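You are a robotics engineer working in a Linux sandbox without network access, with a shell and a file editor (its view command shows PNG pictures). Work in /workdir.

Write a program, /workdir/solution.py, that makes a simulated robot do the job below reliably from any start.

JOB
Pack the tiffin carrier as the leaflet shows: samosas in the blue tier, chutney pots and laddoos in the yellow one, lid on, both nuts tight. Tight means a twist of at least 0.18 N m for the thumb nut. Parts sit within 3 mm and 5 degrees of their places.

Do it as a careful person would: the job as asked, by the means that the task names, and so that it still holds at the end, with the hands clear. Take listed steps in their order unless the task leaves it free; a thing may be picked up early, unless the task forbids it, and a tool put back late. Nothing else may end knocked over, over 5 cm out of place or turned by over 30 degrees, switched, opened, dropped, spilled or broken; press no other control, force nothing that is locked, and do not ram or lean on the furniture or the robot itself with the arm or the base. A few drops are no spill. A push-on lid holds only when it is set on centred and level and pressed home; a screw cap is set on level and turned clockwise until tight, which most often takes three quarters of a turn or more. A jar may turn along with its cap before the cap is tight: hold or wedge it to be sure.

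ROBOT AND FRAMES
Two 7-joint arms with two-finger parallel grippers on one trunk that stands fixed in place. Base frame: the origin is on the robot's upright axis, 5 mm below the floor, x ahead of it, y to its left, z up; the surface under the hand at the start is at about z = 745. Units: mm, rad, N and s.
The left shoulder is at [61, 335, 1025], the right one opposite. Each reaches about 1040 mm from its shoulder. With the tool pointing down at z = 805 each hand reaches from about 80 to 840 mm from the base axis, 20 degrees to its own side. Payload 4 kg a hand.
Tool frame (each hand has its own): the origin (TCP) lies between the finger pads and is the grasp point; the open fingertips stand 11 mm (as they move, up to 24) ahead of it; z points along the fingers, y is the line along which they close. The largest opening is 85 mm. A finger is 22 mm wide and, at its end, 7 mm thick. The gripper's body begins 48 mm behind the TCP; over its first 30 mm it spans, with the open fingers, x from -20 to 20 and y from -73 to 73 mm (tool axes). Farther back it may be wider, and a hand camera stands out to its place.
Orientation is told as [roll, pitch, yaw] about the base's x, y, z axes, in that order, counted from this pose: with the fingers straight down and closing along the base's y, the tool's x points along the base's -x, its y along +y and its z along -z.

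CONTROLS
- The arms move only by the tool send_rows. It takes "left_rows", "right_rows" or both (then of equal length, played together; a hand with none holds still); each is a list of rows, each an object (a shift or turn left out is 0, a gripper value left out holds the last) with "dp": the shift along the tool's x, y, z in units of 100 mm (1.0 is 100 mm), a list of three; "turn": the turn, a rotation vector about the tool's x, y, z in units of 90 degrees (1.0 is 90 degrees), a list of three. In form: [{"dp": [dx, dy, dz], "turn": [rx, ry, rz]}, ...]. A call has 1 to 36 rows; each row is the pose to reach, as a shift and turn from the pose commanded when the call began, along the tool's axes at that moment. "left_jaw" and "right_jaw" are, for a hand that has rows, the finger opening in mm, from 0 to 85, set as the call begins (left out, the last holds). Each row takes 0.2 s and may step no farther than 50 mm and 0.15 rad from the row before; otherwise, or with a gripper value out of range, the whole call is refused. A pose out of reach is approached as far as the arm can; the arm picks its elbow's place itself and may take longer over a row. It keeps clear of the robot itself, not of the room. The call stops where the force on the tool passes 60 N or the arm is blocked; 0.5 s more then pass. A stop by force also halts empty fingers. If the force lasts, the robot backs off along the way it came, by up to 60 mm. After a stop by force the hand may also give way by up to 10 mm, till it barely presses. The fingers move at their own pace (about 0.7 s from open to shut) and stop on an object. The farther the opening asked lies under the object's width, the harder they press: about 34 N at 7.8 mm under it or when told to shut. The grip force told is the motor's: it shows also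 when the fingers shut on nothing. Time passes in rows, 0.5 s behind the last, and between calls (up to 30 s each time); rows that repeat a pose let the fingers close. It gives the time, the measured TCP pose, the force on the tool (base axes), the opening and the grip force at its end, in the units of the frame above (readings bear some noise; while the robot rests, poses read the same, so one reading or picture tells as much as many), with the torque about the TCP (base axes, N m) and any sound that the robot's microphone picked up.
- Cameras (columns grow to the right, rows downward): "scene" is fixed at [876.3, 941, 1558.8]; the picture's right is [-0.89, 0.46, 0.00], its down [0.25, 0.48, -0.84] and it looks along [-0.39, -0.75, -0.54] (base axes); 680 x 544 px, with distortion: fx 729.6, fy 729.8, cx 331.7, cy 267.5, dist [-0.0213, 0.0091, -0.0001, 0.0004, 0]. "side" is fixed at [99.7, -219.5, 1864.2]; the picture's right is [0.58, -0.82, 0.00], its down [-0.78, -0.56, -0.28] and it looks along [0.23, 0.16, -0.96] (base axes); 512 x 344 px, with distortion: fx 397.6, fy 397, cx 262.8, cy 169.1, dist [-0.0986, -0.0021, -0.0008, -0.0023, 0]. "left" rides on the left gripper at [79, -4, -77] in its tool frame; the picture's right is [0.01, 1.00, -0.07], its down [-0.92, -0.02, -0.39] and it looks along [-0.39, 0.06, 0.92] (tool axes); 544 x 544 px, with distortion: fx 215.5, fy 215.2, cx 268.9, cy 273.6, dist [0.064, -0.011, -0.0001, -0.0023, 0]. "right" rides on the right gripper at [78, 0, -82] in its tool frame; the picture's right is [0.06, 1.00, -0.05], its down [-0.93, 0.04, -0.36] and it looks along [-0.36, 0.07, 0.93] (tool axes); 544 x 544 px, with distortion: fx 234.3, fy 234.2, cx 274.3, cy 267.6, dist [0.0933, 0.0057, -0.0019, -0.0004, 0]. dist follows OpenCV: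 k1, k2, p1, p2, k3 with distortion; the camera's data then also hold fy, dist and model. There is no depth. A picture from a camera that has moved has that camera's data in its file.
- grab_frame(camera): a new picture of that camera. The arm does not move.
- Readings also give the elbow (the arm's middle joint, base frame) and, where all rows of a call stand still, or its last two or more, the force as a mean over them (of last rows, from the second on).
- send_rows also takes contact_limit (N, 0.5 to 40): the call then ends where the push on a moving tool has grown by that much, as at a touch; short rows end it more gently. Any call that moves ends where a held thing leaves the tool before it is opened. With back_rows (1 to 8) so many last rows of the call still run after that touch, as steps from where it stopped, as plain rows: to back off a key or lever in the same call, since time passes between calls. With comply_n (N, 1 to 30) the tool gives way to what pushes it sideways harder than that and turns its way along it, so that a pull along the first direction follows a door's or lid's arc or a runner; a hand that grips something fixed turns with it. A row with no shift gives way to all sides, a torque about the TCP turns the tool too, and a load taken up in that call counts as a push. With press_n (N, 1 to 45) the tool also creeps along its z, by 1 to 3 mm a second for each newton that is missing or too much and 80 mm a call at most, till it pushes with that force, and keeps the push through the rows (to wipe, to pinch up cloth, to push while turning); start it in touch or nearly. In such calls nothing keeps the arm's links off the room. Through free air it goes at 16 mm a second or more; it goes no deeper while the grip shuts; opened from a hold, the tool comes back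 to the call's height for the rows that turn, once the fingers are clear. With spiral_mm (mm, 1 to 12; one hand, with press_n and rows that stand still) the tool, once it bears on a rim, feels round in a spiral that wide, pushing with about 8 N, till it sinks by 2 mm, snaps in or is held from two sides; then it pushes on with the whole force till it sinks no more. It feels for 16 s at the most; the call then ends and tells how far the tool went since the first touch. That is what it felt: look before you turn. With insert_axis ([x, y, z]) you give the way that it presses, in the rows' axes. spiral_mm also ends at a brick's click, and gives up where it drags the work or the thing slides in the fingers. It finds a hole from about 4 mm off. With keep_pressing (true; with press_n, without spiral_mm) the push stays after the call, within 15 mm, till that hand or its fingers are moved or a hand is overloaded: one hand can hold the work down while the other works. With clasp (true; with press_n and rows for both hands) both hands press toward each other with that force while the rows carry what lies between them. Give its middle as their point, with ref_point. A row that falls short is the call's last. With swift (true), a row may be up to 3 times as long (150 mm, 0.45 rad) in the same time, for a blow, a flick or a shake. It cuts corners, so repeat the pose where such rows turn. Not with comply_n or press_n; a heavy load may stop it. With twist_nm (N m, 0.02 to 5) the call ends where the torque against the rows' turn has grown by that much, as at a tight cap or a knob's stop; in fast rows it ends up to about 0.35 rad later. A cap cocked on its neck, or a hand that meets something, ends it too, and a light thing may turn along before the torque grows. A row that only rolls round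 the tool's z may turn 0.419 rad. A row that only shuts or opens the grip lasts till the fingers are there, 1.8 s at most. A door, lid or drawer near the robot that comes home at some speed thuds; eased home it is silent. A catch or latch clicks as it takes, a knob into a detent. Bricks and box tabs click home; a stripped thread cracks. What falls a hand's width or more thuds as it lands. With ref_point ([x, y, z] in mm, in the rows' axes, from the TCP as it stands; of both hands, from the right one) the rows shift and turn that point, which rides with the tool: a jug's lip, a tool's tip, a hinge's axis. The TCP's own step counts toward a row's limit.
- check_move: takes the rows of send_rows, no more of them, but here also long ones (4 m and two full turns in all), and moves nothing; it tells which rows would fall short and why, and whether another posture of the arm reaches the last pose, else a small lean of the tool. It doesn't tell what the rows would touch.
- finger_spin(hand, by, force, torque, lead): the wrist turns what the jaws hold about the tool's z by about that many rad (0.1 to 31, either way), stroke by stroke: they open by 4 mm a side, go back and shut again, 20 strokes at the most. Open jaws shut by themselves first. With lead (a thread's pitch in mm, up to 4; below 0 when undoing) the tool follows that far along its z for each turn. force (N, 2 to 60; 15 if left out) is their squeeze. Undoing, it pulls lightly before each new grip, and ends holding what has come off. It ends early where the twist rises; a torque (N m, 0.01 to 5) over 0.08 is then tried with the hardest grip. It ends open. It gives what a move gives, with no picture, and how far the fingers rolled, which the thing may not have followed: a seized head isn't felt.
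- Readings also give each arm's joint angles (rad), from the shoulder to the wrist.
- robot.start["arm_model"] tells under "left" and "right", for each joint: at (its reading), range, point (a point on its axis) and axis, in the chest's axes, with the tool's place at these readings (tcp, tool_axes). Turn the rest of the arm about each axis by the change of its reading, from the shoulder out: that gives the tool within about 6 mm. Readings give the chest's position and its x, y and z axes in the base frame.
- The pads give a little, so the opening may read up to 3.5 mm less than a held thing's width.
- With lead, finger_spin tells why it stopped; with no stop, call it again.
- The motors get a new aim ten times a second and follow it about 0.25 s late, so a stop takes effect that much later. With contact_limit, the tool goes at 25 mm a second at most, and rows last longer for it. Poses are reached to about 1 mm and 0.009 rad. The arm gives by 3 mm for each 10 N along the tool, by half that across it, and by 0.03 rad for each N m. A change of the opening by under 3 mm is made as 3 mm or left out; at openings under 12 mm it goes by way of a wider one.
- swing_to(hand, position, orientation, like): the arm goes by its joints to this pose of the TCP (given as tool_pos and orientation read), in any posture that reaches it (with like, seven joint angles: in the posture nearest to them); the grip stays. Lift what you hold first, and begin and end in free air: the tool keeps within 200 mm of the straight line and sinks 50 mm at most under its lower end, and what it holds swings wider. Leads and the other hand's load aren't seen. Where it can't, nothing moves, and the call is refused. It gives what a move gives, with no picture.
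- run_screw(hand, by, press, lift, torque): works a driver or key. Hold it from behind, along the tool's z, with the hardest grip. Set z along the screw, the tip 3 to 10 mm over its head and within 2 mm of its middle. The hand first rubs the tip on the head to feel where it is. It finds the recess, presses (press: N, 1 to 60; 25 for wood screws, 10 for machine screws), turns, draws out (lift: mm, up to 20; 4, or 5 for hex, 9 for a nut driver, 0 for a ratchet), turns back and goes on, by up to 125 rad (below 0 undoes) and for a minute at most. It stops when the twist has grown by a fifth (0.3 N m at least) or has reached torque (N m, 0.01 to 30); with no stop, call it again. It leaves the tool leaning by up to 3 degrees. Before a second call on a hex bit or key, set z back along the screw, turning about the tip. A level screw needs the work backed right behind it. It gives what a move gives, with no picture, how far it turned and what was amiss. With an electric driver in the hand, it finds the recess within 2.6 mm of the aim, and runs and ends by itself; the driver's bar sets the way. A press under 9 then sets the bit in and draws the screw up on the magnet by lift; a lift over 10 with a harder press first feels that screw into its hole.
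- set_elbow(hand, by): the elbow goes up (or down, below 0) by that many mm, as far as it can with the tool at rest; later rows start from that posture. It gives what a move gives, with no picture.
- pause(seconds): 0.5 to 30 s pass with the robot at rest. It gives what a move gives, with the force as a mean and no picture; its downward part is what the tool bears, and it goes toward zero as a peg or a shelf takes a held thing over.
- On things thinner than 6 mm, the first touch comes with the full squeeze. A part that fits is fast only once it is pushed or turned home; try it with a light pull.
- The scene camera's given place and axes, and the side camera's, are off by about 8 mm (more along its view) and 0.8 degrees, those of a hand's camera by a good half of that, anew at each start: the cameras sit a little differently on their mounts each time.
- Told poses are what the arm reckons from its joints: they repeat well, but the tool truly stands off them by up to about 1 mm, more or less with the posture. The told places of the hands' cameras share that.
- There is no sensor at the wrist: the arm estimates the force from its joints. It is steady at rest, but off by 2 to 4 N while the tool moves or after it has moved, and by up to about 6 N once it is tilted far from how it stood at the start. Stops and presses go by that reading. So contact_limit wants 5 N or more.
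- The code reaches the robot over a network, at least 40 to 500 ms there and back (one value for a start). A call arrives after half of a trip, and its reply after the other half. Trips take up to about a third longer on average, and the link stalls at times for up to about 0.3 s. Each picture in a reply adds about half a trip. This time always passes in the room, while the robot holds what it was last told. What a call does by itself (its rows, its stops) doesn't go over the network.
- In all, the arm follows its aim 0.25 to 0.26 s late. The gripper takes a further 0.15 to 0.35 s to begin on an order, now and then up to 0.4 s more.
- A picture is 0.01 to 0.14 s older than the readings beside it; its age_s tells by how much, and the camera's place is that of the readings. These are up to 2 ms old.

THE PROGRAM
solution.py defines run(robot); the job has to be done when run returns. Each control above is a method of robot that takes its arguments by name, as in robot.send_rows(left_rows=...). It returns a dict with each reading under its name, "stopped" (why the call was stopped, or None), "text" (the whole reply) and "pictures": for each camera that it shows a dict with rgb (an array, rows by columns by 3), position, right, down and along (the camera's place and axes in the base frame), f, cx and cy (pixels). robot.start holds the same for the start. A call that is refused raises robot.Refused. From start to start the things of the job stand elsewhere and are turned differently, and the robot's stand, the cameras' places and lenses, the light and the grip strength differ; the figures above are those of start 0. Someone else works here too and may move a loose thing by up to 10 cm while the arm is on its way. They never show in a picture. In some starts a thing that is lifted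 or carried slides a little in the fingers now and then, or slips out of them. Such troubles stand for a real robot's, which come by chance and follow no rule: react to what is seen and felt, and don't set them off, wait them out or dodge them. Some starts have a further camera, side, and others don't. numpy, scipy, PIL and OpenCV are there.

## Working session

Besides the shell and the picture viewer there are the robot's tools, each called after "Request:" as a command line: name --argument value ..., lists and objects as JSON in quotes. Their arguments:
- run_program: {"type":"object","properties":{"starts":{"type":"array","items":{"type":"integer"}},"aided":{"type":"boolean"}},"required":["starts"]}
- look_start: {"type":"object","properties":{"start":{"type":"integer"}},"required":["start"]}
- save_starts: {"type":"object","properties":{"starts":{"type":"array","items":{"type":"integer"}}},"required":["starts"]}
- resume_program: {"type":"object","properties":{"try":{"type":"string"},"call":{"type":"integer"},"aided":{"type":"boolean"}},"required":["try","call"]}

Start 0 reads:
clock: 0.0
left_tool_pos: [451.5, 89.1, 1038.8]
left_orientation: [0.0, 0.0, 0.0]
left_wrist_force: [0.0, 0.0, 0.0]
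left_torque: [0.0, 0.0, 0.0]
left_grip_width: 85.2
left_finger_force: 0.0
left_joint angles: [0.234, 0.415, -0.48, 1.407, 0.192, 1.365, 2.423]
left_elbow: [224.2, 296.9, 1411.0]
right_tool_pos: [487.7, -240.1, 1029.5]
right_orientation: [0.002, 0.0, -0.002]
right_wrist_force: [0.0, 0.0, 0.0]
right_torque: [0.0, 0.0, 0.0]
right_grip_width: 85.2
right_finger_force: 0.1
right_joint angles: [-0.483, 0.557, -1.136, 1.494, 0.506, 1.412, 2.466]
right_elbow: [248.0, -438.8, 1385.2]
chest position: [0.2, 0.0, 1024.9]
chest axes: [[1.0, -0.0004, 0.0], [0.0004, 1.0, 0.0], [0.0, 0.0, 1.0]]
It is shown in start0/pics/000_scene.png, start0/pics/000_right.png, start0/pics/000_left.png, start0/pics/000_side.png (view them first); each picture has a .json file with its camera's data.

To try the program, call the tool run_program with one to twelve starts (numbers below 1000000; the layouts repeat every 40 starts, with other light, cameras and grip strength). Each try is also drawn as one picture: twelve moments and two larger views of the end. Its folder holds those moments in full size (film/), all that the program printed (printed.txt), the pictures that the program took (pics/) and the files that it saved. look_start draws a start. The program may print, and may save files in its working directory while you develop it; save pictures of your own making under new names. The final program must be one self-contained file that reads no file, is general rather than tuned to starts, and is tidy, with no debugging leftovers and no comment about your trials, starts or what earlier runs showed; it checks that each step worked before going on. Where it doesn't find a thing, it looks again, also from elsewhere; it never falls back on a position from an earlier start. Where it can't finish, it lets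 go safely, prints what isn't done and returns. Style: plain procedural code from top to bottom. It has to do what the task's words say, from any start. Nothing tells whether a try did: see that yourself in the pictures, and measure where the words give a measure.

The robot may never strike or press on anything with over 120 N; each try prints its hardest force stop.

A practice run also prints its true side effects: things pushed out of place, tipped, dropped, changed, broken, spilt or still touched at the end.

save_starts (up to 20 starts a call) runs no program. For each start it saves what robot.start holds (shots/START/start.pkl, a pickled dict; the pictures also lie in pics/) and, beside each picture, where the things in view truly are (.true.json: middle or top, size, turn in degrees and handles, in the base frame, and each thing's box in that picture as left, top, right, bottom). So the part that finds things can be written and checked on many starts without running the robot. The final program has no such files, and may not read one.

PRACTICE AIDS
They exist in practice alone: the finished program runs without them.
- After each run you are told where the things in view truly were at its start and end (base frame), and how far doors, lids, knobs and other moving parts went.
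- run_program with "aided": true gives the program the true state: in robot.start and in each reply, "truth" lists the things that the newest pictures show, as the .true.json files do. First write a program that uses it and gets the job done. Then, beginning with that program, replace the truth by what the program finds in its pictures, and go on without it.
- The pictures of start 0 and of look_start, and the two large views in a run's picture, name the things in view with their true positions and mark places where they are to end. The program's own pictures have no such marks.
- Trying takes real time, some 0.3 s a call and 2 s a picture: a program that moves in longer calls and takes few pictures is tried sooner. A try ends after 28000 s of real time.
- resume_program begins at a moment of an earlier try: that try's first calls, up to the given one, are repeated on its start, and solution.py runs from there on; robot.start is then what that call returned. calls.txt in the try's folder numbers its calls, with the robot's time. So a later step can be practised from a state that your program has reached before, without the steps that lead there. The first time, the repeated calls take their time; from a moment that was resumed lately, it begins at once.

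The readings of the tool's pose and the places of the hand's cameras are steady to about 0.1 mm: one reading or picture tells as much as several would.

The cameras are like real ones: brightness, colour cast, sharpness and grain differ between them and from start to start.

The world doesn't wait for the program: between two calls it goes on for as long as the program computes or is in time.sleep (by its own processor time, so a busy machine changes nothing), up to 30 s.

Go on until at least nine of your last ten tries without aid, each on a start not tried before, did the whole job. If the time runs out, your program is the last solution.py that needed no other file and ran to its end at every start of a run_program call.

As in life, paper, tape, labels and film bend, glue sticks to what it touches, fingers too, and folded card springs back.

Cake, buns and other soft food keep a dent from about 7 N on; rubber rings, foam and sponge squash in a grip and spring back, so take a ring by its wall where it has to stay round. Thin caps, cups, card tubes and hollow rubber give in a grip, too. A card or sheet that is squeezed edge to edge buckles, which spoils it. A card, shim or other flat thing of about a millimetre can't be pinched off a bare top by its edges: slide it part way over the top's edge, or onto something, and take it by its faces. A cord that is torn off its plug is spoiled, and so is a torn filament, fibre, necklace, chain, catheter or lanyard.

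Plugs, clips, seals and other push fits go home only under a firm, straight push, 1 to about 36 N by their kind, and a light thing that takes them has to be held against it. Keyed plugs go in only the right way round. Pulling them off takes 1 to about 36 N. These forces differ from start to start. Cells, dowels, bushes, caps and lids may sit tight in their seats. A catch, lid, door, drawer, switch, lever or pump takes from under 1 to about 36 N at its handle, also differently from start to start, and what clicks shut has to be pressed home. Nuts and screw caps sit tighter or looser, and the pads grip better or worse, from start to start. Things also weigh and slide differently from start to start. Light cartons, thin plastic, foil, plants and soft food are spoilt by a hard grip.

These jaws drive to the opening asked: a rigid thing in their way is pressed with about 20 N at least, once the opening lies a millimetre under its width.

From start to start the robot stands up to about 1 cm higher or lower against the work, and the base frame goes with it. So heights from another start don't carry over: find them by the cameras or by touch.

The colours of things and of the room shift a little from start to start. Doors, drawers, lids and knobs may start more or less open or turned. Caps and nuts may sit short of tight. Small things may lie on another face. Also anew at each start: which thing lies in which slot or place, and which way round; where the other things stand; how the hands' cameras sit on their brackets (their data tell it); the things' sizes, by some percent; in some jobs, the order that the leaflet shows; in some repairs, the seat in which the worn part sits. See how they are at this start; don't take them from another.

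```bash
cd /workdir; ls -laR . | head -50; cat start0/pics/*.json; nproc; python3 -c "import cv2, scipy, numpy; print(cv2.__version__, scipy.__version__, numpy.__version__)"
```

```text
.:
total 16
drwxr-xr-x  4 agent agent 4096 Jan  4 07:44 .
drwxr-xr-x 22 root  root  4096 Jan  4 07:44 ..
drwxr-xr-x  2 agent agent 4096 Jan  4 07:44 pics
drwxr-xr-x  3 agent agent 4096 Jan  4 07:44 start0

./pics:
total 8
drwxr-xr-x 2 agent agent 4096 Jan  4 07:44 .
drwxr-xr-x 4 agent agent 4096 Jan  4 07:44 ..

./start0:
total 12
drwxr-xr-x 3 agent agent 4096 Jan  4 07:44 .
drwxr-xr-x 4 agent agent 4096 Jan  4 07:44 ..
drwxr-xr-x 2 agent agent 4096 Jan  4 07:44 pics

./start0/pics:
total 1672
drwxr-xr-x 2 agent agent   4096 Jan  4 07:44 .
drwxr-xr-x 3 agent agent   4096 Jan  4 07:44 ..
-rw-r--r-- 1 agent agent    273 Jan  1  1970 000_left.json
-rw-r--r-- 1 agent agent 435093 Jan  1  1970 000_left.png
-rw-r--r-- 1 agent agent    275 Jan  1  1970 000_right.json
-rw-r--r-- 1 agent agent 445010 Jan  1  1970 000_right.png
-rw-r--r-- 1 agent agent    274 Jan  1  1970 000_scene.json
-rw-r--r-- 1 agent agent 542890 Jan  1  1970 000_scene.png
-rw-r--r-- 1 agent agent    275 Jan  1  1970 000_side.json
-rw-r--r-- 1 agent agent 254360 Jan  1  1970 000_side.png
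{"position": [372.5, 85.4, 1114.8], "right": [-0.0074, 0.9979, 0.0653], "down": [0.9201, -0.0187, 0.3913], "along": [0.3917, 0.063, -0.9179], "f": 215.5, "cx": 268.9, "cy": 273.6, "fy": 215.2, "dist": [0.064, -0.011, -0.0001, -0.0023, 0], "model": "radial", "age_s": 0.045}{"position": [409.0, -240.1, 1111.0], "right": [-0.0559, 0.9971, 0.0519], "down": [0.9321, 0.0334, 0.3608], "along": [0.358, 0.0685, -0.9312], "f": 234.3, "cx": 274.3, "cy": 267.6, "fy": 234.2, "dist": [0.0933, 0.0057, -0.0019, -0.0004, 0], "model": "radial", "age_s": 0.032}{"position": [876.3, 941.0, 1558.8], "right": [-0.8885, 0.4588, 0.0], "down": [0.248, 0.4801, -0.8414], "along": [-0.3861, -0.7476, -0.5404], "f": 729.6, "cx": 331.7, "cy": 267.5, "fy": 729.8, "dist": [-0.0213, 0.0091, -0.0001, 0.0004, 0], "model": "radial", "age_s": 0.078}{"position": [99.7, -219.5, 1864.2], "right": [0.5789, -0.8154, 0.0], "down": [-0.783, -0.5559, -0.279], "along": [0.2275, 0.1615, -0.9603], "f": 397.6, "cx": 262.8, "cy": 169.1, "fy": 397.0, "dist": [-0.0986, -0.0021, -0.0008, -0.0023, 0], "model": "radial", "age_s": 0.058}2
4.12.0 1.16.1 2.3.5
```

View /workdir/start0/pics/000_scene.png

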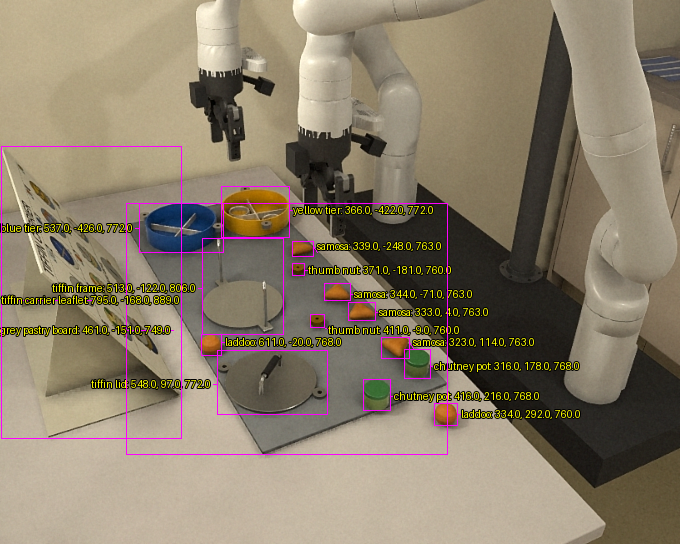

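View /workdir/start0/pics/000_right.png

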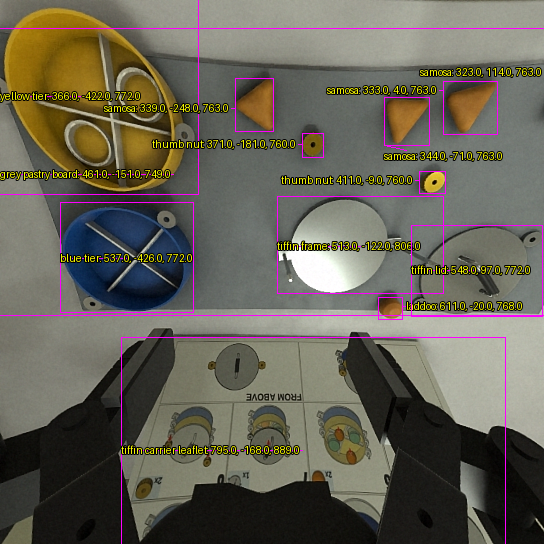

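View /workdir/start0/pics/000_left.png

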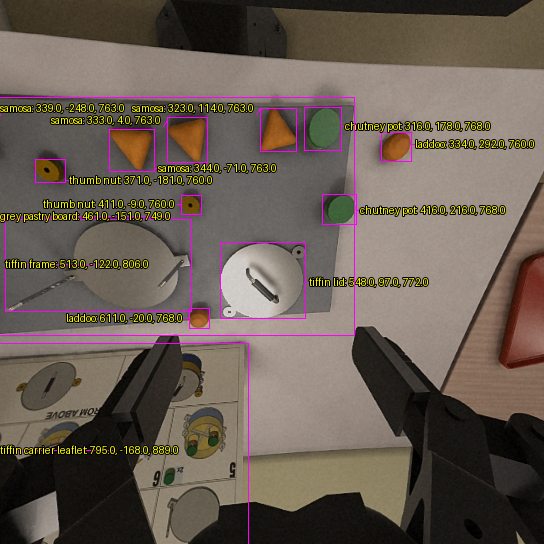

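View /workdir/start0/pics/000_side.png

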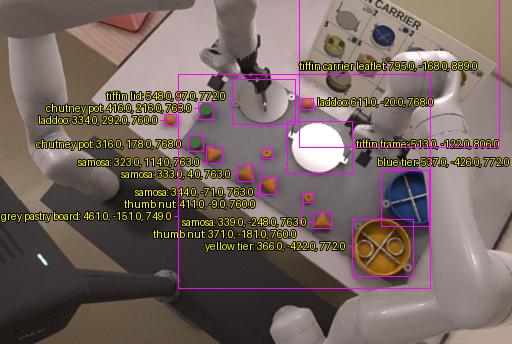

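Request:
save_starts --starts '[0,1,2,3,4,5,6,7,8,9,10,11,12,13,14,15,16,17,18,19]'

```text
shots/0: start.pkl, pics/000_scene.true.json, pics/000_right.true.json, pics/000_left.true.json, pics/000_side.true.json
shots/1: start.pkl, pics/000_scene.true.json, pics/000_right.true.json, pics/000_left.true.json, pics/000_side.true.json
shots/2: start.pkl, pics/000_scene.true.json, pics/000_right.true.json, pics/000_left.true.json, pics/000_side.true.json
shots/3: start.pkl, pics/000_scene.true.json, pics/000_right.true.json, pics/000_left.true.json, pics/000_side.true.json
shots/4: start.pkl, pics/000_scene.true.json, pics/000_right.true.json, pics/000_left.true.json, pics/000_side.true.json
shots/5: start.pkl, pics/000_scene.true.json, pics/000_right.true.json, pics/000_left.true.json, pics/000_side.true.json
shots/6: start.pkl, pics/000_scene.true.json, pics/000_right.true.json, pics/000_left.true.json, pics/000_side.true.json
shots/7: start.pkl, pics/000_scene.true.json, pics/000_right.true.json, pics/000_left.true.json, pics/000_side.true.json
shots/8: start.pkl, pics/000_scene.true.json, pics/000_right.true.json, pics/000_left.true.json, pics/000_side.true.json
shots/9: start.pkl, pics/000_scene.true.json, pics/000_right.true.json, pics/000_left.true.json, pics/000_side.true.json
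shots/10: start.pkl, pics/000_scene.true.json, pics/000_right.true.json, pics/000_left.true.json, pics/000_side.true.json
shots/11: start.pkl, pics/000_scene.true.json, pics/000_right.true.json, pics/000_left.true.json, pics/000_side.true.json
shots/12: start.pkl, pics/000_scene.true.json, pics/000_right.true.json, pics/000_left.true.json, pics/000_side.true.json
shots/13: start.pkl, pics/000_scene.true.json, pics/000_right.true.json, pics/000_left.true.json, pics/000_side.true.json
shots/14: start.pkl, pics/000_scene.true.json, pics/000_right.true.json, pics/000_left.true.json, pics/000_side.true.json
shots/15: start.pkl, pics/000_scene.true.json, pics/000_right.true.json, pics/000_left.true.json, pics/000_side.true.json
shots/16: start.pkl, pics/000_scene.true.json, pics/000_right.true.json, pics/000_left.true.json, pics/000_side.true.json
shots/17: start.pkl, pics/000_scene.true.json, pics/000_right.true.json, pics/000_left.true.json, pics/000_side.true.json
shots/18: start.pkl, pics/000_scene.true.json, pics/000_right.true.json, pics/000_left.true.json, pics/000_side.true.json
shots/19: start.pkl, pics/000_scene.true.json, pics/000_right.true.json, pics/000_left.true.json, pics/000_side.true.json
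```

```bash
cd /workdir; ls shots/0 shots/0/pics; cat shots/0/pics/000_scene.true.json; python3 -c "
import pickle
s=pickle.load(open('shots/0/start.pkl','rb'))
for k,v in s.items():
    if k!='pictures': print(k, v)
for k,v in s['pictures'].items():
    print(k,{a:(b if a!='rgb' else b.shape) for a,b in v.items()})
"
```

```text
shots/0:
pics
start.pkl

shots/0/pics:
000_left.json
000_left.png
000_left.true.json
000_right.json
000_right.png
000_right.true.json
000_scene.json
000_scene.png
000_scene.true.json
000_side.json
000_side.png
000_side.true.json
{"time_s": 0.0, "things": [{"name": "tiffin frame", "centre": [513.0, -122.0, 806.0], "size": [193.0, 151.0, 106.0], "yaw": -82.0, "tilt": 0, "foot_top_z": [753.0, 858.0], "box": [202, 238, 283, 334]}, {"name": "blue tier", "centre": [537.0, -426.0, 772.0], "size": [195.0, 151.0, 40.0], "yaw": -41.0, "tilt": 0, "foot_top_z": [753.0, 792.0], "box": [139, 203, 223, 252]}, {"name": "yellow tier", "centre": [366.0, -422.0, 772.0], "size": [195.0, 151.0, 40.0], "yaw": 84.0, "tilt": 0, "foot_top_z": [753.0, 792.0], "box": [221, 186, 289, 237]}, {"name": "samosa", "centre": [333.0, 4.0, 763.0], "size": [50.0, 45.0, 21.0], "yaw": -77.0, "tilt": 0, "foot_top_z": [753.0, 773.0], "box": [348, 302, 375, 320]}, {"name": "samosa", "centre": [344.0, -71.0, 763.0], "size": [50.0, 45.0, 21.0], "yaw": -90.0, "tilt": 0, "foot_top_z": [753.0, 773.0], "box": [324, 283, 350, 300]}, {"name": "samosa", "centre": [323.0, 114.0, 763.0], "size": [50.0, 45.0, 21.0], "yaw": -137.0, "tilt": 0, "foot_top_z": [753.0, 773.0], "box": [381, 337, 409, 358]}, {"name": "samosa", "centre": [339.0, -248.0, 763.0], "size": [50.0, 45.0, 21.0], "yaw": -57.0, "tilt": 0, "foot_top_z": [753.0, 773.0], "box": [292, 241, 313, 256]}, {"name": "chutney pot", "centre":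 [416.0, 216.0, 768.0], "size": [42.0, 42.0, 31.0], "yaw": 120.0, "tilt": 0, "foot_top_z": [753.0, 784.0], "box": [363, 379, 390, 410]}, {"name": "laddoo", "centre": [334.0, 292.0, 760.0], "size": [36.0, 36.0, 31.0], "yaw": -80.0, "tilt": 0, "foot_top_z": [745.0, 776.0], "box": [434, 403, 457, 425]}, {"name": "chutney pot", "centre": [316.0, 178.0, 768.0], "size": [42.0, 42.0, 31.0], "yaw": -73.0, "tilt": 0, "foot_top_z": [753.0, 784.0], "box": [404, 349, 430, 378]}, {"name": "laddoo", "centre": [611.0, -20.0, 768.0], "size": [36.0, 36.0, 31.0], "yaw": 145.0, "tilt": 0, "foot_top_z": [753.0, 783.0], "box": [201, 334, 221, 355]}, {"name": "tiffin lid", "centre": [548.0, 97.0, 772.0], "size": [195.0, 151.0, 39.0], "yaw": -47.0, "tilt": 0, "foot_top_z": [753.0, 791.0], "box": [217, 350, 327, 414]}, {"name": "thumb nut", "centre": [411.0, -9.0, 760.0], "size": [26.0, 26.0, 14.0], "yaw": 142.0, "tilt": 0, "foot_top_z": [753.0, 767.0], "box": [310, 314, 324, 327]}, {"name": "thumb nut", "centre": [371.0, -181.0, 760.0], "size": [26.0, 26.0, 14.0], "yaw": -52.0, "tilt": 0, "foot_top_z": [753.0, 767.0], "box": [292, 263, 304, 275]}, {"name": "grey pastry board", "centre": [461.0, -151.0, 749.0], "size": [762.0, 335.0, 8.0], "yaw": -89.0, "tilt": 0, "foot_top_z": [745.0, 753.0], "box": [126, 203, 447, 454]}, {"name": "tiffin carrier leaflet", "centre": [795.0, -168.0, 889.0], "size": [455.0, 209.0, 287.0], "yaw": -90.0, "tilt": 0, "foot_top_z": [745.0, 1032.0], "box": [1, 146, 181, 438]}]}stopped None
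text clock: 0.0
left_tool_pos: [451.5, 89.1, 1038.8]
left_orientation: [0.0, 0.0, 0.0]
left_wrist_force: [0.0, 0.0, 0.0]
left_torque: [0.0, 0.0, 0.0]
left_grip_width: 85.2
left_finger_force: 0.0
left_joint angles: [0.234, 0.415, -0.48, 1.407, 0.192, 1.365, 2.423]
left_elbow: [224.2, 296.9, 1411.0]
right_tool_pos: [487.7, -240.1, 1029.5]
right_orientation: [0.002, 0.0, -0.002]
right_wrist_force: [0.0, 0.0, 0.0]
right_torque: [0.0, 0.0, 0.0]
right_grip_width: 85.2
right_finger_force: 0.1
right_joint angles: [-0.483, 0.557, -1.136, 1.494, 0.506, 1.412, 2.466]
right_elbow: [248.0, -438.8, 1385.2]
chest position: [0.2, 0.0, 1024.9]
chest axes: [[1.0, -0.0004, 0.0], [0.0004, 1.0, 0.0], [0.0, 0.0, 1.0]]
clock 0.0
left_tool_pos [451.5, 89.1, 1038.8]
left_orientation [0.0, 0.0, 0.0]
left_wrist_force [0.0, 0.0, 0.0]
left_torque [0.0, 0.0, 0.0]
left_grip_width 85.2
left_finger_force 0.0
left_joint angles [0.234, 0.415, -0.48, 1.407, 0.192, 1.365, 2.423]
left_elbow [224.2, 296.9, 1411.0]
right_tool_pos [487.7, -240.1, 1029.5]
right_orientation [0.002, 0.0, -0.002]
right_wrist_force [0.0, 0.0, 0.0]
right_torque [0.0, 0.0, 0.0]
right_grip_width 85.2
right_finger_force 0.1
right_joint angles [-0.483, 0.557, -1.136, 1.494, 0.506, 1.412, 2.466]
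right_elbow [248.0, -438.8, 1385.2]
chest position [0.2, 0.0, 1024.9]
chest axes [[1.0, -0.0004, 0.0], [0.0004, 1.0, 0.0], [0.0, 0.0, 1.0]]
arm_model {'left': {'at': [0.23405, 0.41539, -0.48066, 1.40674, 0.19129, 1.3652, 2.42217], 'range': [[-3.05433, 3.05433], [-2.19911, 2.19911], [-3.05433, 3.05433], [0.03491, 2.53073], [-3.05433, 3.05433], [-2.04204, 2.04204], [-3.05433, 3.05433]], 'point': [[60.0, 330.0, -128.4], [61.2, 335.2, 0.0], [145.3, 321.7, 192.5], [223.9, 297.2, 386.2], [373.6, 158.0, 344.9], [451.6, 89.6, 323.4], [451.5, 89.3, 155.9]], 'axis': [[0.0, 0.0, -1.0], [0.2319, 0.9727, 0.0], [0.3925, -0.0936, 0.915], [0.6171, 0.7645, -0.1865], [0.737, -0.6446, -0.2035], [0.6583, 0.7528, -0.0005], [0.0001, -0.0007, -1.0]], 'slides': [False, False, False, False, False, False, False], 'tcp': [451.5, 89.2, 13.9], 'tool_axes': [[-1.0, -0.001, -0.0001], [-0.001, 1.0, -0.0007], [0.0001, -0.0007, -1.0]]}, 'right': {'at': [-0.48276, 0.55606, -1.13551, 1.49383, 0.50545, 1.41249, 2.4658], 'range': [[-3.05433, 3.05433], [-2.19911, 2.19911], [-3.05433, 3.05433], [0.03491, 2.53073], [-3.05433, 3.05433], [-2.04204, 2.04204], [-3.05433, 3.05433]], 'point': [[60.0, -330.0, -128.4], [57.5, -334.8, 0.0], [152.9, -392.0, 178.7], [248.2, -438.9, 360.4], [406.0, -305.8, 330.8], [487.6, -240.4, 314.2], [487.6, -240.1, 146.8]], 'axis': [[0.0, 0.0, 1.0], [0.4642, 0.8857, 0.0], [-0.4675, 0.245, -0.8493], [-0.4864, 0.731, 0.4786], [-0.7719, -0.6162, 0.1566], [-0.6238, 0.7816, 0.0005], [-0.0004, -0.001, 1.0]], 'slides': [False, False, False, False, False, False, False], 'tcp': [487.6, -239.9, 4.7], 'tool_axes': [[-1.0, 0.0022, -0.0004], [0.0022, 1.0, 0.001], [0.0004, 0.001, -1.0]]}}
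scene {'position': array([ 876.3,  941. , 1558.8]), 'right': array([-0.8885,  0.4588,  0.    ]), 'down': array([ 0.248 ,  0.4801, -0.8414]), 'along': array([-0.3861, -0.7476, -0.5404]), 'f': 729.6, 'cx': 331.7, 'cy': 267.5, 'fy': 729.8, 'dist': array([-0.0213,  0.0091, -0.0001,  0.0004,  0.    ]), 'model': 'radial', 'age_s': 0.078, 'rgb': (544, 680, 3)}
right {'position': array([ 409. , -240.1, 1111. ]), 'right': array([-0.0559,  0.9971,  0.0519]), 'down': array([0.9321, 0.0334, 0.3608]), 'along': array([ 0.358 ,  0.0685, -0.9312]), 'f': 234.3, 'cx': 274.3, 'cy': 267.6, 'fy': 234.2, 'dist': array([ 0.0933,  0.0057, -0.0019, -0.0004,  0.    ]), 'model': 'radial', 'age_s': 0.032, 'rgb': (544, 544, 3)}
left {'position': array([ 372.5,   85.4, 1114.8]), 'right': array([-0.0074,  0.9979,  0.0653]), 'down': array([ 0.9201, -0.0187,  0.3913]), 'along': array([ 0.3917,  0.063 , -0.9179]), 'f': 215.5, 'cx': 268.9, 'cy': 273.6, 'fy': 215.2, 'dist': array([ 0.064 , -0.011 , -0.0001, -0.0023,  0.    ]), 'model': 'radial', 'age_s': 0.045, 'rgb': (544, 544, 3)}
side {'position': array([  99.7, -219.5, 1864.2]), 'right': array([ 0.5789, -0.8154,  0.    ]), 'down': array([-0.783 , -0.5559, -0.279 ]), 'along': array([ 0.2275,  0.1615, -0.9603]), 'f': 397.6, 'cx': 262.8, 'cy': 169.1, 'fy': 397.0, 'dist': array([-0.0986, -0.0021, -0.0008, -0.0023,  0.    ]), 'model': 'radial', 'age_s': 0.058, 'rgb': (344, 512, 3)}
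```

```bash
cd /workdir; mkdir -p v; cat > mont.py <<'E'
import pickle,sys,numpy as np,cv2
def mont(ims,cols,fn,size=None):
    h=max(i.shape[0] for i in ims);w=max(i.shape[1] for i in ims)
    rows=(len(ims)+cols-1)//cols
    M=np.zeros((rows*h,cols*w,3),np.uint8)
    for k,i in enumerate(ims):
        M[k//cols*h:k//cols*h+i.shape[0],k%cols*w:k%cols*w+i.shape[1]]=i
    cv2.imwrite(fn,M[...,::-1])
if __name__=='__main__':
    for cam in ['scene','left','right']:
      for b in range(0,18,6):
        ims=[]
        for s in range(b,b+6):
            d=pickle.load(open(f'shots/{s}/start.pkl','rb'))
            ims.append(d['pictures'][cam]['rgb'])
        mont(ims,3,f'v/{cam}{b}.png')
E
python3 mont.py
python3 - <<'E'
import json,pickle
for s in range(20):
    d=pickle.load(open(f'/workdir/shots/{s}/start.pkl','rb'))
    T={}
    best=max((json.load(open(f'/workdir/shots/{s}/pics/000_{c}.true.json'))['things'] for c in d['pictures']),key=len)
    print(s,list(d['pictures']),d['left_tool_pos'],d['left_orientation'],d['right_tool_pos'],d['pictures']['scene']['position'],d['pictures']['side']['position'])
    if s<8:
      for t in best: print('    ',t['name'],t['centre'],t['size'],t['yaw'],t['tilt'],t['foot_top_z'])
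E
```

```text
0 ['scene', 'right', 'left', 'side'] [451.5, 89.1, 1038.8] [0.0, 0.0, 0.0] [487.7, -240.1, 1029.5] [ 876.3  941.  1558.8] [  99.7 -219.5 1864.2]
     tiffin frame [513.0, -122.0, 806.0] [193.0, 151.0, 106.0] -82.0 0 [753.0, 858.0]
     blue tier [537.0, -426.0, 772.0] [195.0, 151.0, 40.0] -41.0 0 [753.0, 792.0]
     yellow tier [366.0, -422.0, 772.0] [195.0, 151.0, 40.0] 84.0 0 [753.0, 792.0]
     samosa [333.0, 4.0, 763.0] [50.0, 45.0, 21.0] -77.0 0 [753.0, 773.0]
     samosa [344.0, -71.0, 763.0] [50.0, 45.0, 21.0] -90.0 0 [753.0, 773.0]
     samosa [323.0, 114.0, 763.0] [50.0, 45.0, 21.0] -137.0 0 [753.0, 773.0]
     samosa [339.0, -248.0, 763.0] [50.0, 45.0, 21.0] -57.0 0 [753.0, 773.0]
     chutney pot [416.0, 216.0, 768.0] [42.0, 42.0, 31.0] 120.0 0 [753.0, 784.0]
     laddoo [334.0, 292.0, 760.0] [36.0, 36.0, 31.0] -80.0 0 [745.0, 776.0]
     chutney pot [316.0, 178.0, 768.0] [42.0, 42.0, 31.0] -73.0 0 [753.0, 784.0]
     laddoo [611.0, -20.0, 768.0] [36.0, 36.0, 31.0] 145.0 0 [753.0, 783.0]
     tiffin lid [548.0, 97.0, 772.0] [195.0, 151.0, 39.0] -47.0 0 [753.0, 791.0]
     thumb nut [411.0, -9.0, 760.0] [26.0, 26.0, 14.0] 142.0 0 [753.0, 767.0]
     thumb nut [371.0, -181.0, 760.0] [26.0, 26.0, 14.0] -52.0 0 [753.0, 767.0]
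     grey pastry board [461.0, -151.0, 749.0] [762.0, 335.0, 8.0] -89.0 0 [745.0, 753.0]
     tiffin carrier leaflet [795.0, -168.0, 889.0] [455.0, 209.0, 287.0] -90.0 0 [745.0, 1032.0]
1 ['scene', 'right', 'left', 'side'] [422.7, 181.0, 1089.8] [0.0, 0.0, 0.0] [471.4, -270.5, 1068.0] [ 100.4  606.6 1455.1] [ 162.4 -139.5 1836.1]
     tiffin frame [645.0, -99.0, 811.0] [201.0, 158.0, 111.0] -85.0 0 [756.0, 867.0]
     blue tier [700.0, -450.0, 777.0] [203.0, 158.0, 41.0] -176.0 0 [756.0, 797.0]
     yellow tier [670.0, 224.0, 777.0] [203.0, 158.0, 41.0] -4.0 0 [756.0, 797.0]
     samosa [466.0, 78.0, 767.0] [52.0, 47.0, 22.0] -121.0 0 [756.0, 778.0]
     samosa [487.0, -37.0, 767.0] [52.0, 47.0, 22.0] -140.0 0 [756.0, 778.0]
     samosa [471.0, -124.0, 767.0] [52.0, 47.0, 22.0] 28.0 0 [756.0, 778.0]
     samosa [470.0, -216.0, 767.0] [52.0, 47.0, 22.0] -141.0 0 [756.0, 778.0]
     chutney pot [554.0, 135.0, 772.0] [43.0, 43.0, 33.0] -83.0 0 [756.0, 789.0]
     laddoo [526.0, 326.0, 765.0] [38.0, 38.0, 32.0] 171.0 0 [748.0, 781.0]
     chutney pot [431.0, 180.0, 772.0] [43.0, 43.0, 33.0] -36.0 0 [756.0, 789.0]
     laddoo [428.0, 276.0, 772.0] [38.0, 38.0, 32.0] -144.0 0 [756.0, 788.0]
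     tiffin lid [478.0, -338.0, 776.0] [203.0, 158.0, 40.0] -159.0 0 [756.0, 796.0]
     thumb nut [527.0, 48.0, 763.0] [27.0, 27.0, 15.0] 72.0 0 [756.0, 771.0]
     thumb nut [751.0, -81.0, 763.0] [27.0, 27.0, 15.0] -89.0 0 [756.0, 771.0]
     grey pastry board [591.0, -88.0, 752.0] [758.0, 353.0, 8.0] -90.0 0 [748.0, 756.0]
2 ['scene', 'right', 'left', 'side'] [494.6, 226.4, 1059.9] [0.0, -0.002, 0.0] [486.7, -242.6, 1061.9] [ 890.1  430.1 1658.9] [ 167.5  213.2 1855. ]
     tiffin frame [555.0, -103.0, 794.0] [194.0, 152.0, 106.0] -95.0 0 [741.0, 848.0]
     blue tier [599.0, 239.0, 761.0] [195.0, 152.0, 40.0] -109.0 0 [741.0, 781.0]
     yellow tier [584.0, -441.0, 761.0] [195.0, 152.0, 40.0] 33.0 0 [741.0, 781.0]
     samosa [415.0, 59.0, 752.0] [50.0, 45.0, 21.0] 168.0 0 [741.0, 762.0]
     samosa [430.0, -44.0, 752.0] [50.0, 45.0, 21.0] -15.0 0 [741.0, 762.0]
     samosa [388.0, -141.0, 752.0] [50.0, 45.0, 21.0] 13.0 0 [741.0, 762.0]
     samosa [405.0, -240.0, 752.0] [50.0, 45.0, 21.0] -170.0 0 [741.0, 762.0]
     chutney pot [525.0, 65.0, 757.0] [42.0, 42.0, 31.0] -158.0 0 [741.0, 773.0]
     laddoo [596.0, 58.0, 757.0] [36.0, 36.0, 31.0] -153.0 0 [741.0, 772.0]
     chutney pot [392.0, 243.0, 757.0] [42.0, 42.0, 31.0] -88.0 0 [741.0, 773.0]
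     laddoo [449.0, 317.0, 750.0] [36.0, 36.0, 31.0] -165.0 140 [724.0, 776.0]
     tiffin lid [360.0, -409.0, 761.0] [195.0, 152.0, 39.0] -111.0 0 [741.0, 780.0]
     thumb nut [374.0, 120.0, 748.0] [26.0, 26.0, 14.0] 138.0 0 [741.0, 756.0]
     thumb nut [629.0, -166.0, 748.0] [26.0, 26.0, 14.0] 99.0 0 [741.0, 756.0]
     grey pastry board [479.0, -118.0, 737.0] [778.0, 343.0, 8.0] -91.0 0 [734.0, 741.0]
3 ['scene', 'right', 'left', 'side'] [441.9, 126.9, 1065.2] [0.0, 0.0, 0.0] [494.9, -225.5, 1055.6] [ 843.  -472.6 1681.2] [ 105.4   24.2 2156.9]
     tiffin frame [524.0, -133.0, 811.0] [198.0, 155.0, 109.0] -93.0 0 [757.0, 866.0]
     blue tier [531.0, -395.0, 777.0] [200.0, 155.0, 41.0] 58.0 0 [757.0, 798.0]
     yellow tier [361.0, -394.0, 777.0] [200.0, 155.0, 41.0] 88.0 0 [757.0, 798.0]
     samosa [663.0, -64.0, 767.0] [52.0, 46.0, 21.0] -83.0 0 [757.0, 778.0]
     samosa [399.0, -98.0, 767.0] [52.0, 46.0, 21.0] 158.0 0 [757.0, 778.0]
     samosa [348.0, -218.0, 767.0] [52.0, 46.0, 21.0] -109.0 0 [757.0, 778.0]
     samosa [653.0, -249.0, 761.0] [52.0, 46.0, 21.0] 1.0 30 [735.0, 787.0]
     chutney pot [358.0, 120.0, 773.0] [43.0, 43.0, 32.0] -138.0 0 [757.0, 789.0]
     laddoo [421.0, 14.0, 773.0] [37.0, 37.0, 32.0] 110.0 0 [757.0, 788.0]
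     chutney pot [418.0, 264.0, 773.0] [43.0, 43.0, 32.0] -171.0 0 [757.0, 789.0]
     laddoo [448.0, 164.0, 773.0] [37.0, 37.0, 32.0] 95.0 0 [757.0, 788.0]
     tiffin lid [568.0, 116.0, 777.0] [200.0, 155.0, 40.0] 140.0 0 [757.0, 797.0]
     thumb nut [567.0, -1.0, 764.0] [26.0, 26.0, 15.0] -66.0 0 [757.0, 771.0]
     thumb nut [635.0, -156.0, 764.0] [26.0, 26.0, 15.0] 144.0 0 [757.0, 771.0]
     grey pastry board [474.0, -118.0, 753.0] [781.0, 357.0, 8.0] -95.0 0 [749.0, 757.0]
     tiffin carrier leaflet [831.0, -109.0, 878.0] [411.0, 188.0, 259.0] -90.0 0 [749.0, 1008.0]
4 ['scene', 'right', 'left', 'side'] [454.8, 68.6, 1075.2] [0.0, 0.0, 0.0] [478.2, -258.2, 1075.0] [ 285.2  707.3 1451.4] [ -11.4  -33.5 1818.4]
     tiffin frame [550.0, -176.0, 801.0] [204.0, 160.0, 112.0] 163.0 0 [745.0, 857.0]
     blue tier [297.0, -391.0, 766.0] [206.0, 160.0, 42.0] 50.0 0 [745.0, 787.0]
     yellow tier [519.0, -462.0, 766.0] [206.0, 160.0, 42.0] -95.0 0 [745.0, 787.0]
     samosa [349.0, -10.0, 756.0] [53.0, 47.0, 22.0] -24.0 0 [745.0, 767.0]
     samosa [326.0, -78.0, 756.0] [53.0, 47.0, 22.0] 146.0 0 [745.0, 767.0]
     samosa [323.0, -162.0, 756.0] [53.0, 47.0, 22.0] -80.0 0 [745.0, 767.0]
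     samosa [311.0, -247.0, 756.0] [53.0, 47.0, 22.0] -56.0 0 [745.0, 767.0]
     chutney pot [374.0, 93.0, 762.0] [44.0, 44.0, 33.0] -57.0 0 [745.0, 778.0]
     laddoo [435.0, 73.0, 762.0] [38.0, 38.0, 32.0] -103.0 0 [745.0, 778.0]
     chutney pot [388.0, 186.0, 762.0] [44.0, 44.0, 33.0] 165.0 0 [745.0, 778.0]
     laddoo [344.0, 315.0, 754.0] [38.0, 38.0, 32.0] -58.0 0 [738.0, 770.0]
     tiffin lid [549.0, 91.0, 766.0] [206.0, 160.0, 41.0] 117.0 0 [745.0, 786.0]
     thumb nut [510.0, -27.0, 753.0] [27.0, 27.0, 15.0] 46.0 0 [745.0, 760.0]
     thumb nut [375.0, -277.0, 753.0] [27.0, 27.0, 15.0] -97.0 0 [745.0, 760.0]
     grey pastry board [443.0, -139.0, 742.0] [761.0, 355.0, 7.0] -96.0 0 [738.0, 745.0]
     tiffin carrier leaflet [775.0, -155.0, 873.0] [429.0, 197.0, 271.0] -95.0 0 [738.0, 1009.0]
5 ['scene', 'right', 'left', 'side'] [492.7, 230.8, 1062.3] [0.0, 0.0, 0.0] [510.1, -187.8, 998.7] [ 930.3  814.9 1800.1] [  48.2   27.8 1836.2]
     tiffin frame [591.0, -16.0, 803.0] [201.0, 157.0, 110.0] 170.0 0 [748.0, 858.0]
     blue tier [380.0, -284.0, 769.0] [202.0, 157.0, 41.0] 122.0 0 [748.0, 790.0]
     yellow tier [569.0, -322.0, 769.0] [202.0, 157.0, 41.0] 35.0 0 [748.0, 790.0]
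     samosa [334.0, 91.0, 759.0] [52.0, 47.0, 22.0] 107.0 0 [748.0, 770.0]
     samosa [401.0, 27.0, 759.0] [52.0, 47.0, 22.0] -177.0 0 [748.0, 770.0]
     samosa [412.0, -86.0, 759.0] [52.0, 47.0, 22.0] 35.0 0 [748.0, 770.0]
     samosa [364.0, -146.0, 759.0] [52.0, 47.0, 22.0] -59.0 0 [748.0, 770.0]
     chutney pot [321.0, 164.0, 764.0] [43.0, 43.0, 32.0] 17.0 0 [748.0, 781.0]
     laddoo [403.0, 367.0, 756.0] [37.0, 37.0, 32.0] -150.0 0 [740.0, 772.0]
     chutney pot [353.0, 247.0, 764.0] [43.0, 43.0, 32.0] -11.0 0 [748.0, 781.0]
     laddoo [304.0, 346.0, 758.0] [37.0, 37.0, 32.0] 33.0 11 [738.0, 779.0]
     tiffin lid [529.0, 146.0, 768.0] [202.0, 157.0, 40.0] -107.0 0 [748.0, 789.0]
     thumb nut [597.0, -175.0, 756.0] [27.0, 27.0, 15.0] 30.0 0 [748.0, 763.0]
     thumb nut [526.0, -199.0, 756.0] [27.0, 27.0, 15.0] 44.0 0 [748.0, 763.0]
     grey pastry board [454.0, -39.0, 744.0] [741.0, 355.0, 8.0] -89.0 0 [740.0, 748.0]
     tiffin carrier leaflet [793.0, -40.0, 864.0] [390.0, 179.0, 247.0] -91.0 0 [740.0, 987.0]
6 ['scene', 'right', 'left', 'side'] [472.4, 412.2, 1002.8] [0.0, 0.0, 0.0] [375.3, -26.8, 998.2] [ -24.9  758.4 1371.2] [ 137.4   36.5 1822.3]
     tiffin frame [538.0, 45.0, 804.0] [193.0, 151.0, 106.0] -79.0 0 [751.0, 857.0]
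     blue tier [419.0, -238.0, 771.0] [195.0, 151.0, 40.0] 46.0 0 [751.0, 791.0]
     yellow tier [624.0, -209.0, 771.0] [195.0, 151.0, 40.0] -77.0 0 [751.0, 791.0]
     samosa [374.0, 159.0, 762.0] [50.0, 45.0, 21.0] 55.0 0 [751.0, 772.0]
     samosa [307.0, 188.0, 762.0] [50.0, 45.0, 21.0] 95.0 0 [751.0, 772.0]
     samosa [359.0, -60.0, 762.0] [50.0, 45.0, 21.0] -143.0 0 [751.0, 772.0]
     samosa [335.0, 108.0, 762.0] [50.0, 45.0, 21.0] -100.0 0 [751.0, 772.0]
     chutney pot [413.0, 427.0, 764.0] [42.0, 42.0, 31.0] -54.0 15 [741.0, 786.0]
     laddoo [279.0, 442.0, 760.0] [36.0, 36.0, 31.0] -29.0 139 [731.0, 788.0]
     chutney pot [365.0, 295.0, 767.0] [42.0, 42.0, 31.0] -23.0 0 [751.0, 783.0]
     laddoo [405.0, 257.0, 767.0] [36.0, 36.0, 31.0] 3.0 0 [751.0, 782.0]
     tiffin lid [524.0, 300.0, 771.0] [195.0, 151.0, 39.0] 98.0 0 [751.0, 790.0]
     thumb nut [320.0, 2.0, 758.0] [26.0, 26.0, 14.0] -133.0 0 [751.0, 766.0]
     thumb nut [616.0, 187.0, 758.0] [26.0, 26.0, 14.0] -42.0 0 [751.0, 766.0]
     grey pastry board [475.0, 27.0, 748.0] [780.0, 341.0, 7.0] -82.0 0 [744.0, 751.0]
7 ['scene', 'right', 'left', 'side'] [438.2, 137.9, 1068.3] [0.0, 0.002, 0.0] [429.3, -166.0, 1076.6] [ 246.4  666.  1386.4] [  81.9  -76.5 1759.6]
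     tiffin frame [525.0, -53.0, 796.0] [195.0, 153.0, 107.0] -71.0 0 [743.0, 850.0]
     blue tier [401.0, -359.0, 763.0] [197.0, 153.0, 40.0] -14.0 0 [743.0, 783.0]
     yellow tier [582.0, -308.0, 763.0] [197.0, 153.0, 40.0] 145.0 0 [743.0, 783.0]
     samosa [398.0, 48.0, 753.0] [51.0, 46.0, 21.0] -158.0 0 [743.0, 764.0]
     samosa [336.0, -96.0, 753.0] [51.0, 46.0, 21.0] -69.0 0 [743.0, 764.0]
     samosa [402.0, -115.0, 753.0] [51.0, 46.0, 21.0] -102.0 0 [743.0, 764.0]
     samosa [335.0, -185.0, 753.0] [51.0, 46.0, 21.0] 50.0 0 [743.0, 764.0]
     chutney pot [303.0, 190.0, 759.0] [42.0, 42.0, 32.0] 72.0 0 [743.0, 774.0]
     laddoo [330.0, 121.0, 758.0] [36.0, 36.0, 31.0] -66.0 0 [743.0, 774.0]
     chutney pot [322.0, -43.0, 759.0] [42.0, 42.0, 32.0] -121.0 0 [743.0, 774.0]
     laddoo [419.0, 229.0, 758.0] [36.0, 36.0, 31.0] -107.0 0 [743.0, 774.0]
     tiffin lid [577.0, 184.0, 762.0] [197.0, 153.0, 39.0] -170.0 0 [743.0, 782.0]
     thumb nut [296.0, 259.0, 750.0] [26.0, 26.0, 14.0] 4.0 0 [743.0, 757.0]
     thumb nut [632.0, 10.0, 750.0] [26.0, 26.0, 14.0] 97.0 0 [743.0, 757.0]
     grey pastry board [477.0, -72.0, 739.0] [750.0, 345.0, 8.0] -84.0 0 [735.0, 743.0]
8 ['scene', 'right', 'left', 'side'] [420.4, 185.3, 1069.2] [0.0, 0.002, -0.002] [491.5, -232.4, 1042.0] [ 767.7  513.7 1501.9] [ -47.5  103.9 2138.3]
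9 ['scene', 'right', 'left', 'side'] [375.8, 18.7, 1031.8] [0.0, 0.002, 0.0] [472.2, -446.8, 1027.6] [ 163.  1030.4 1583.8] [-119.7 -162.3 2173.9]
10 ['scene', 'right', 'left', 'side'] [518.5, 255.1, 1004.7] [0.0, -0.002, 0.0] [489.8, -234.6, 1004.7] [1180.  -328.6 1729.1] [ 502.6  -42.1 1901.9]
11 ['scene', 'right', 'left', 'side'] [537.3, 80.0, 1017.8] [0.0, 0.002, 0.0] [466.4, -391.4, 1008.8] [  28.   252.5 1697.5] [ -95.  -274.3 2144.2]
12 ['scene', 'right', 'left', 'side'] [454.6, 67.1, 1053.4] [0.0, 0.002, 0.0] [543.0, -521.0, 993.6] [-133.1  276.6 1623.4] [  99.7 -307.8 2220.1]
13 ['scene', 'right', 'left', 'side'] [438.6, 137.8, 1059.9] [0.0, 0.0, 0.0] [499.7, -287.1, 1063.9] [  23.1  251.  1717.7] [  95.6 -100.7 2211.1]
14 ['scene', 'right', 'left', 'side'] [483.2, 248.7, 1078.8] [0.0, -0.002, 0.0] [420.4, -186.8, 1076.7] [ 413.8  727.7 1451.1] [ 398.9  -50.9 1857.2]
15 ['scene', 'right', 'left', 'side'] [516.2, 169.5, 1041.5] [0.0, 0.0, -0.001] [474.5, -264.8, 997.4] [  -1.8  384.4 1636. ] [ 103.8  128.9 2182.9]
16 ['scene', 'right', 'left', 'side'] [478.6, 405.2, 1037.6] [0.0, 0.0, -0.003] [375.5, -22.0, 1090.2] [ 964.    80.6 1722.5] [ 107.5   24.8 2240.8]
17 ['scene', 'right', 'left', 'side'] [433.9, 151.5, 1060.5] [0.0, 0.0, 0.0] [480.9, -253.0, 1063.5] [ 117.1  889.9 1623.1] [ 309.4  -48.8 1876.2]
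18 ['scene', 'right', 'left', 'side'] [449.5, 98.1, 1039.3] [0.0, 0.0, 0.0] [470.0, -273.5, 1013.9] [ 343.   681.9 1418.1] [ 288.6 -156.8 1876. ]
19 ['scene', 'right', 'left', 'side'] [440.9, 129.3, 1049.7] [0.0, 0.0, -0.002] [507.3, -369.2, 1037.7] [ 775.7  581.9 1396.6] [ 279.  -124.8 1878.1]
```

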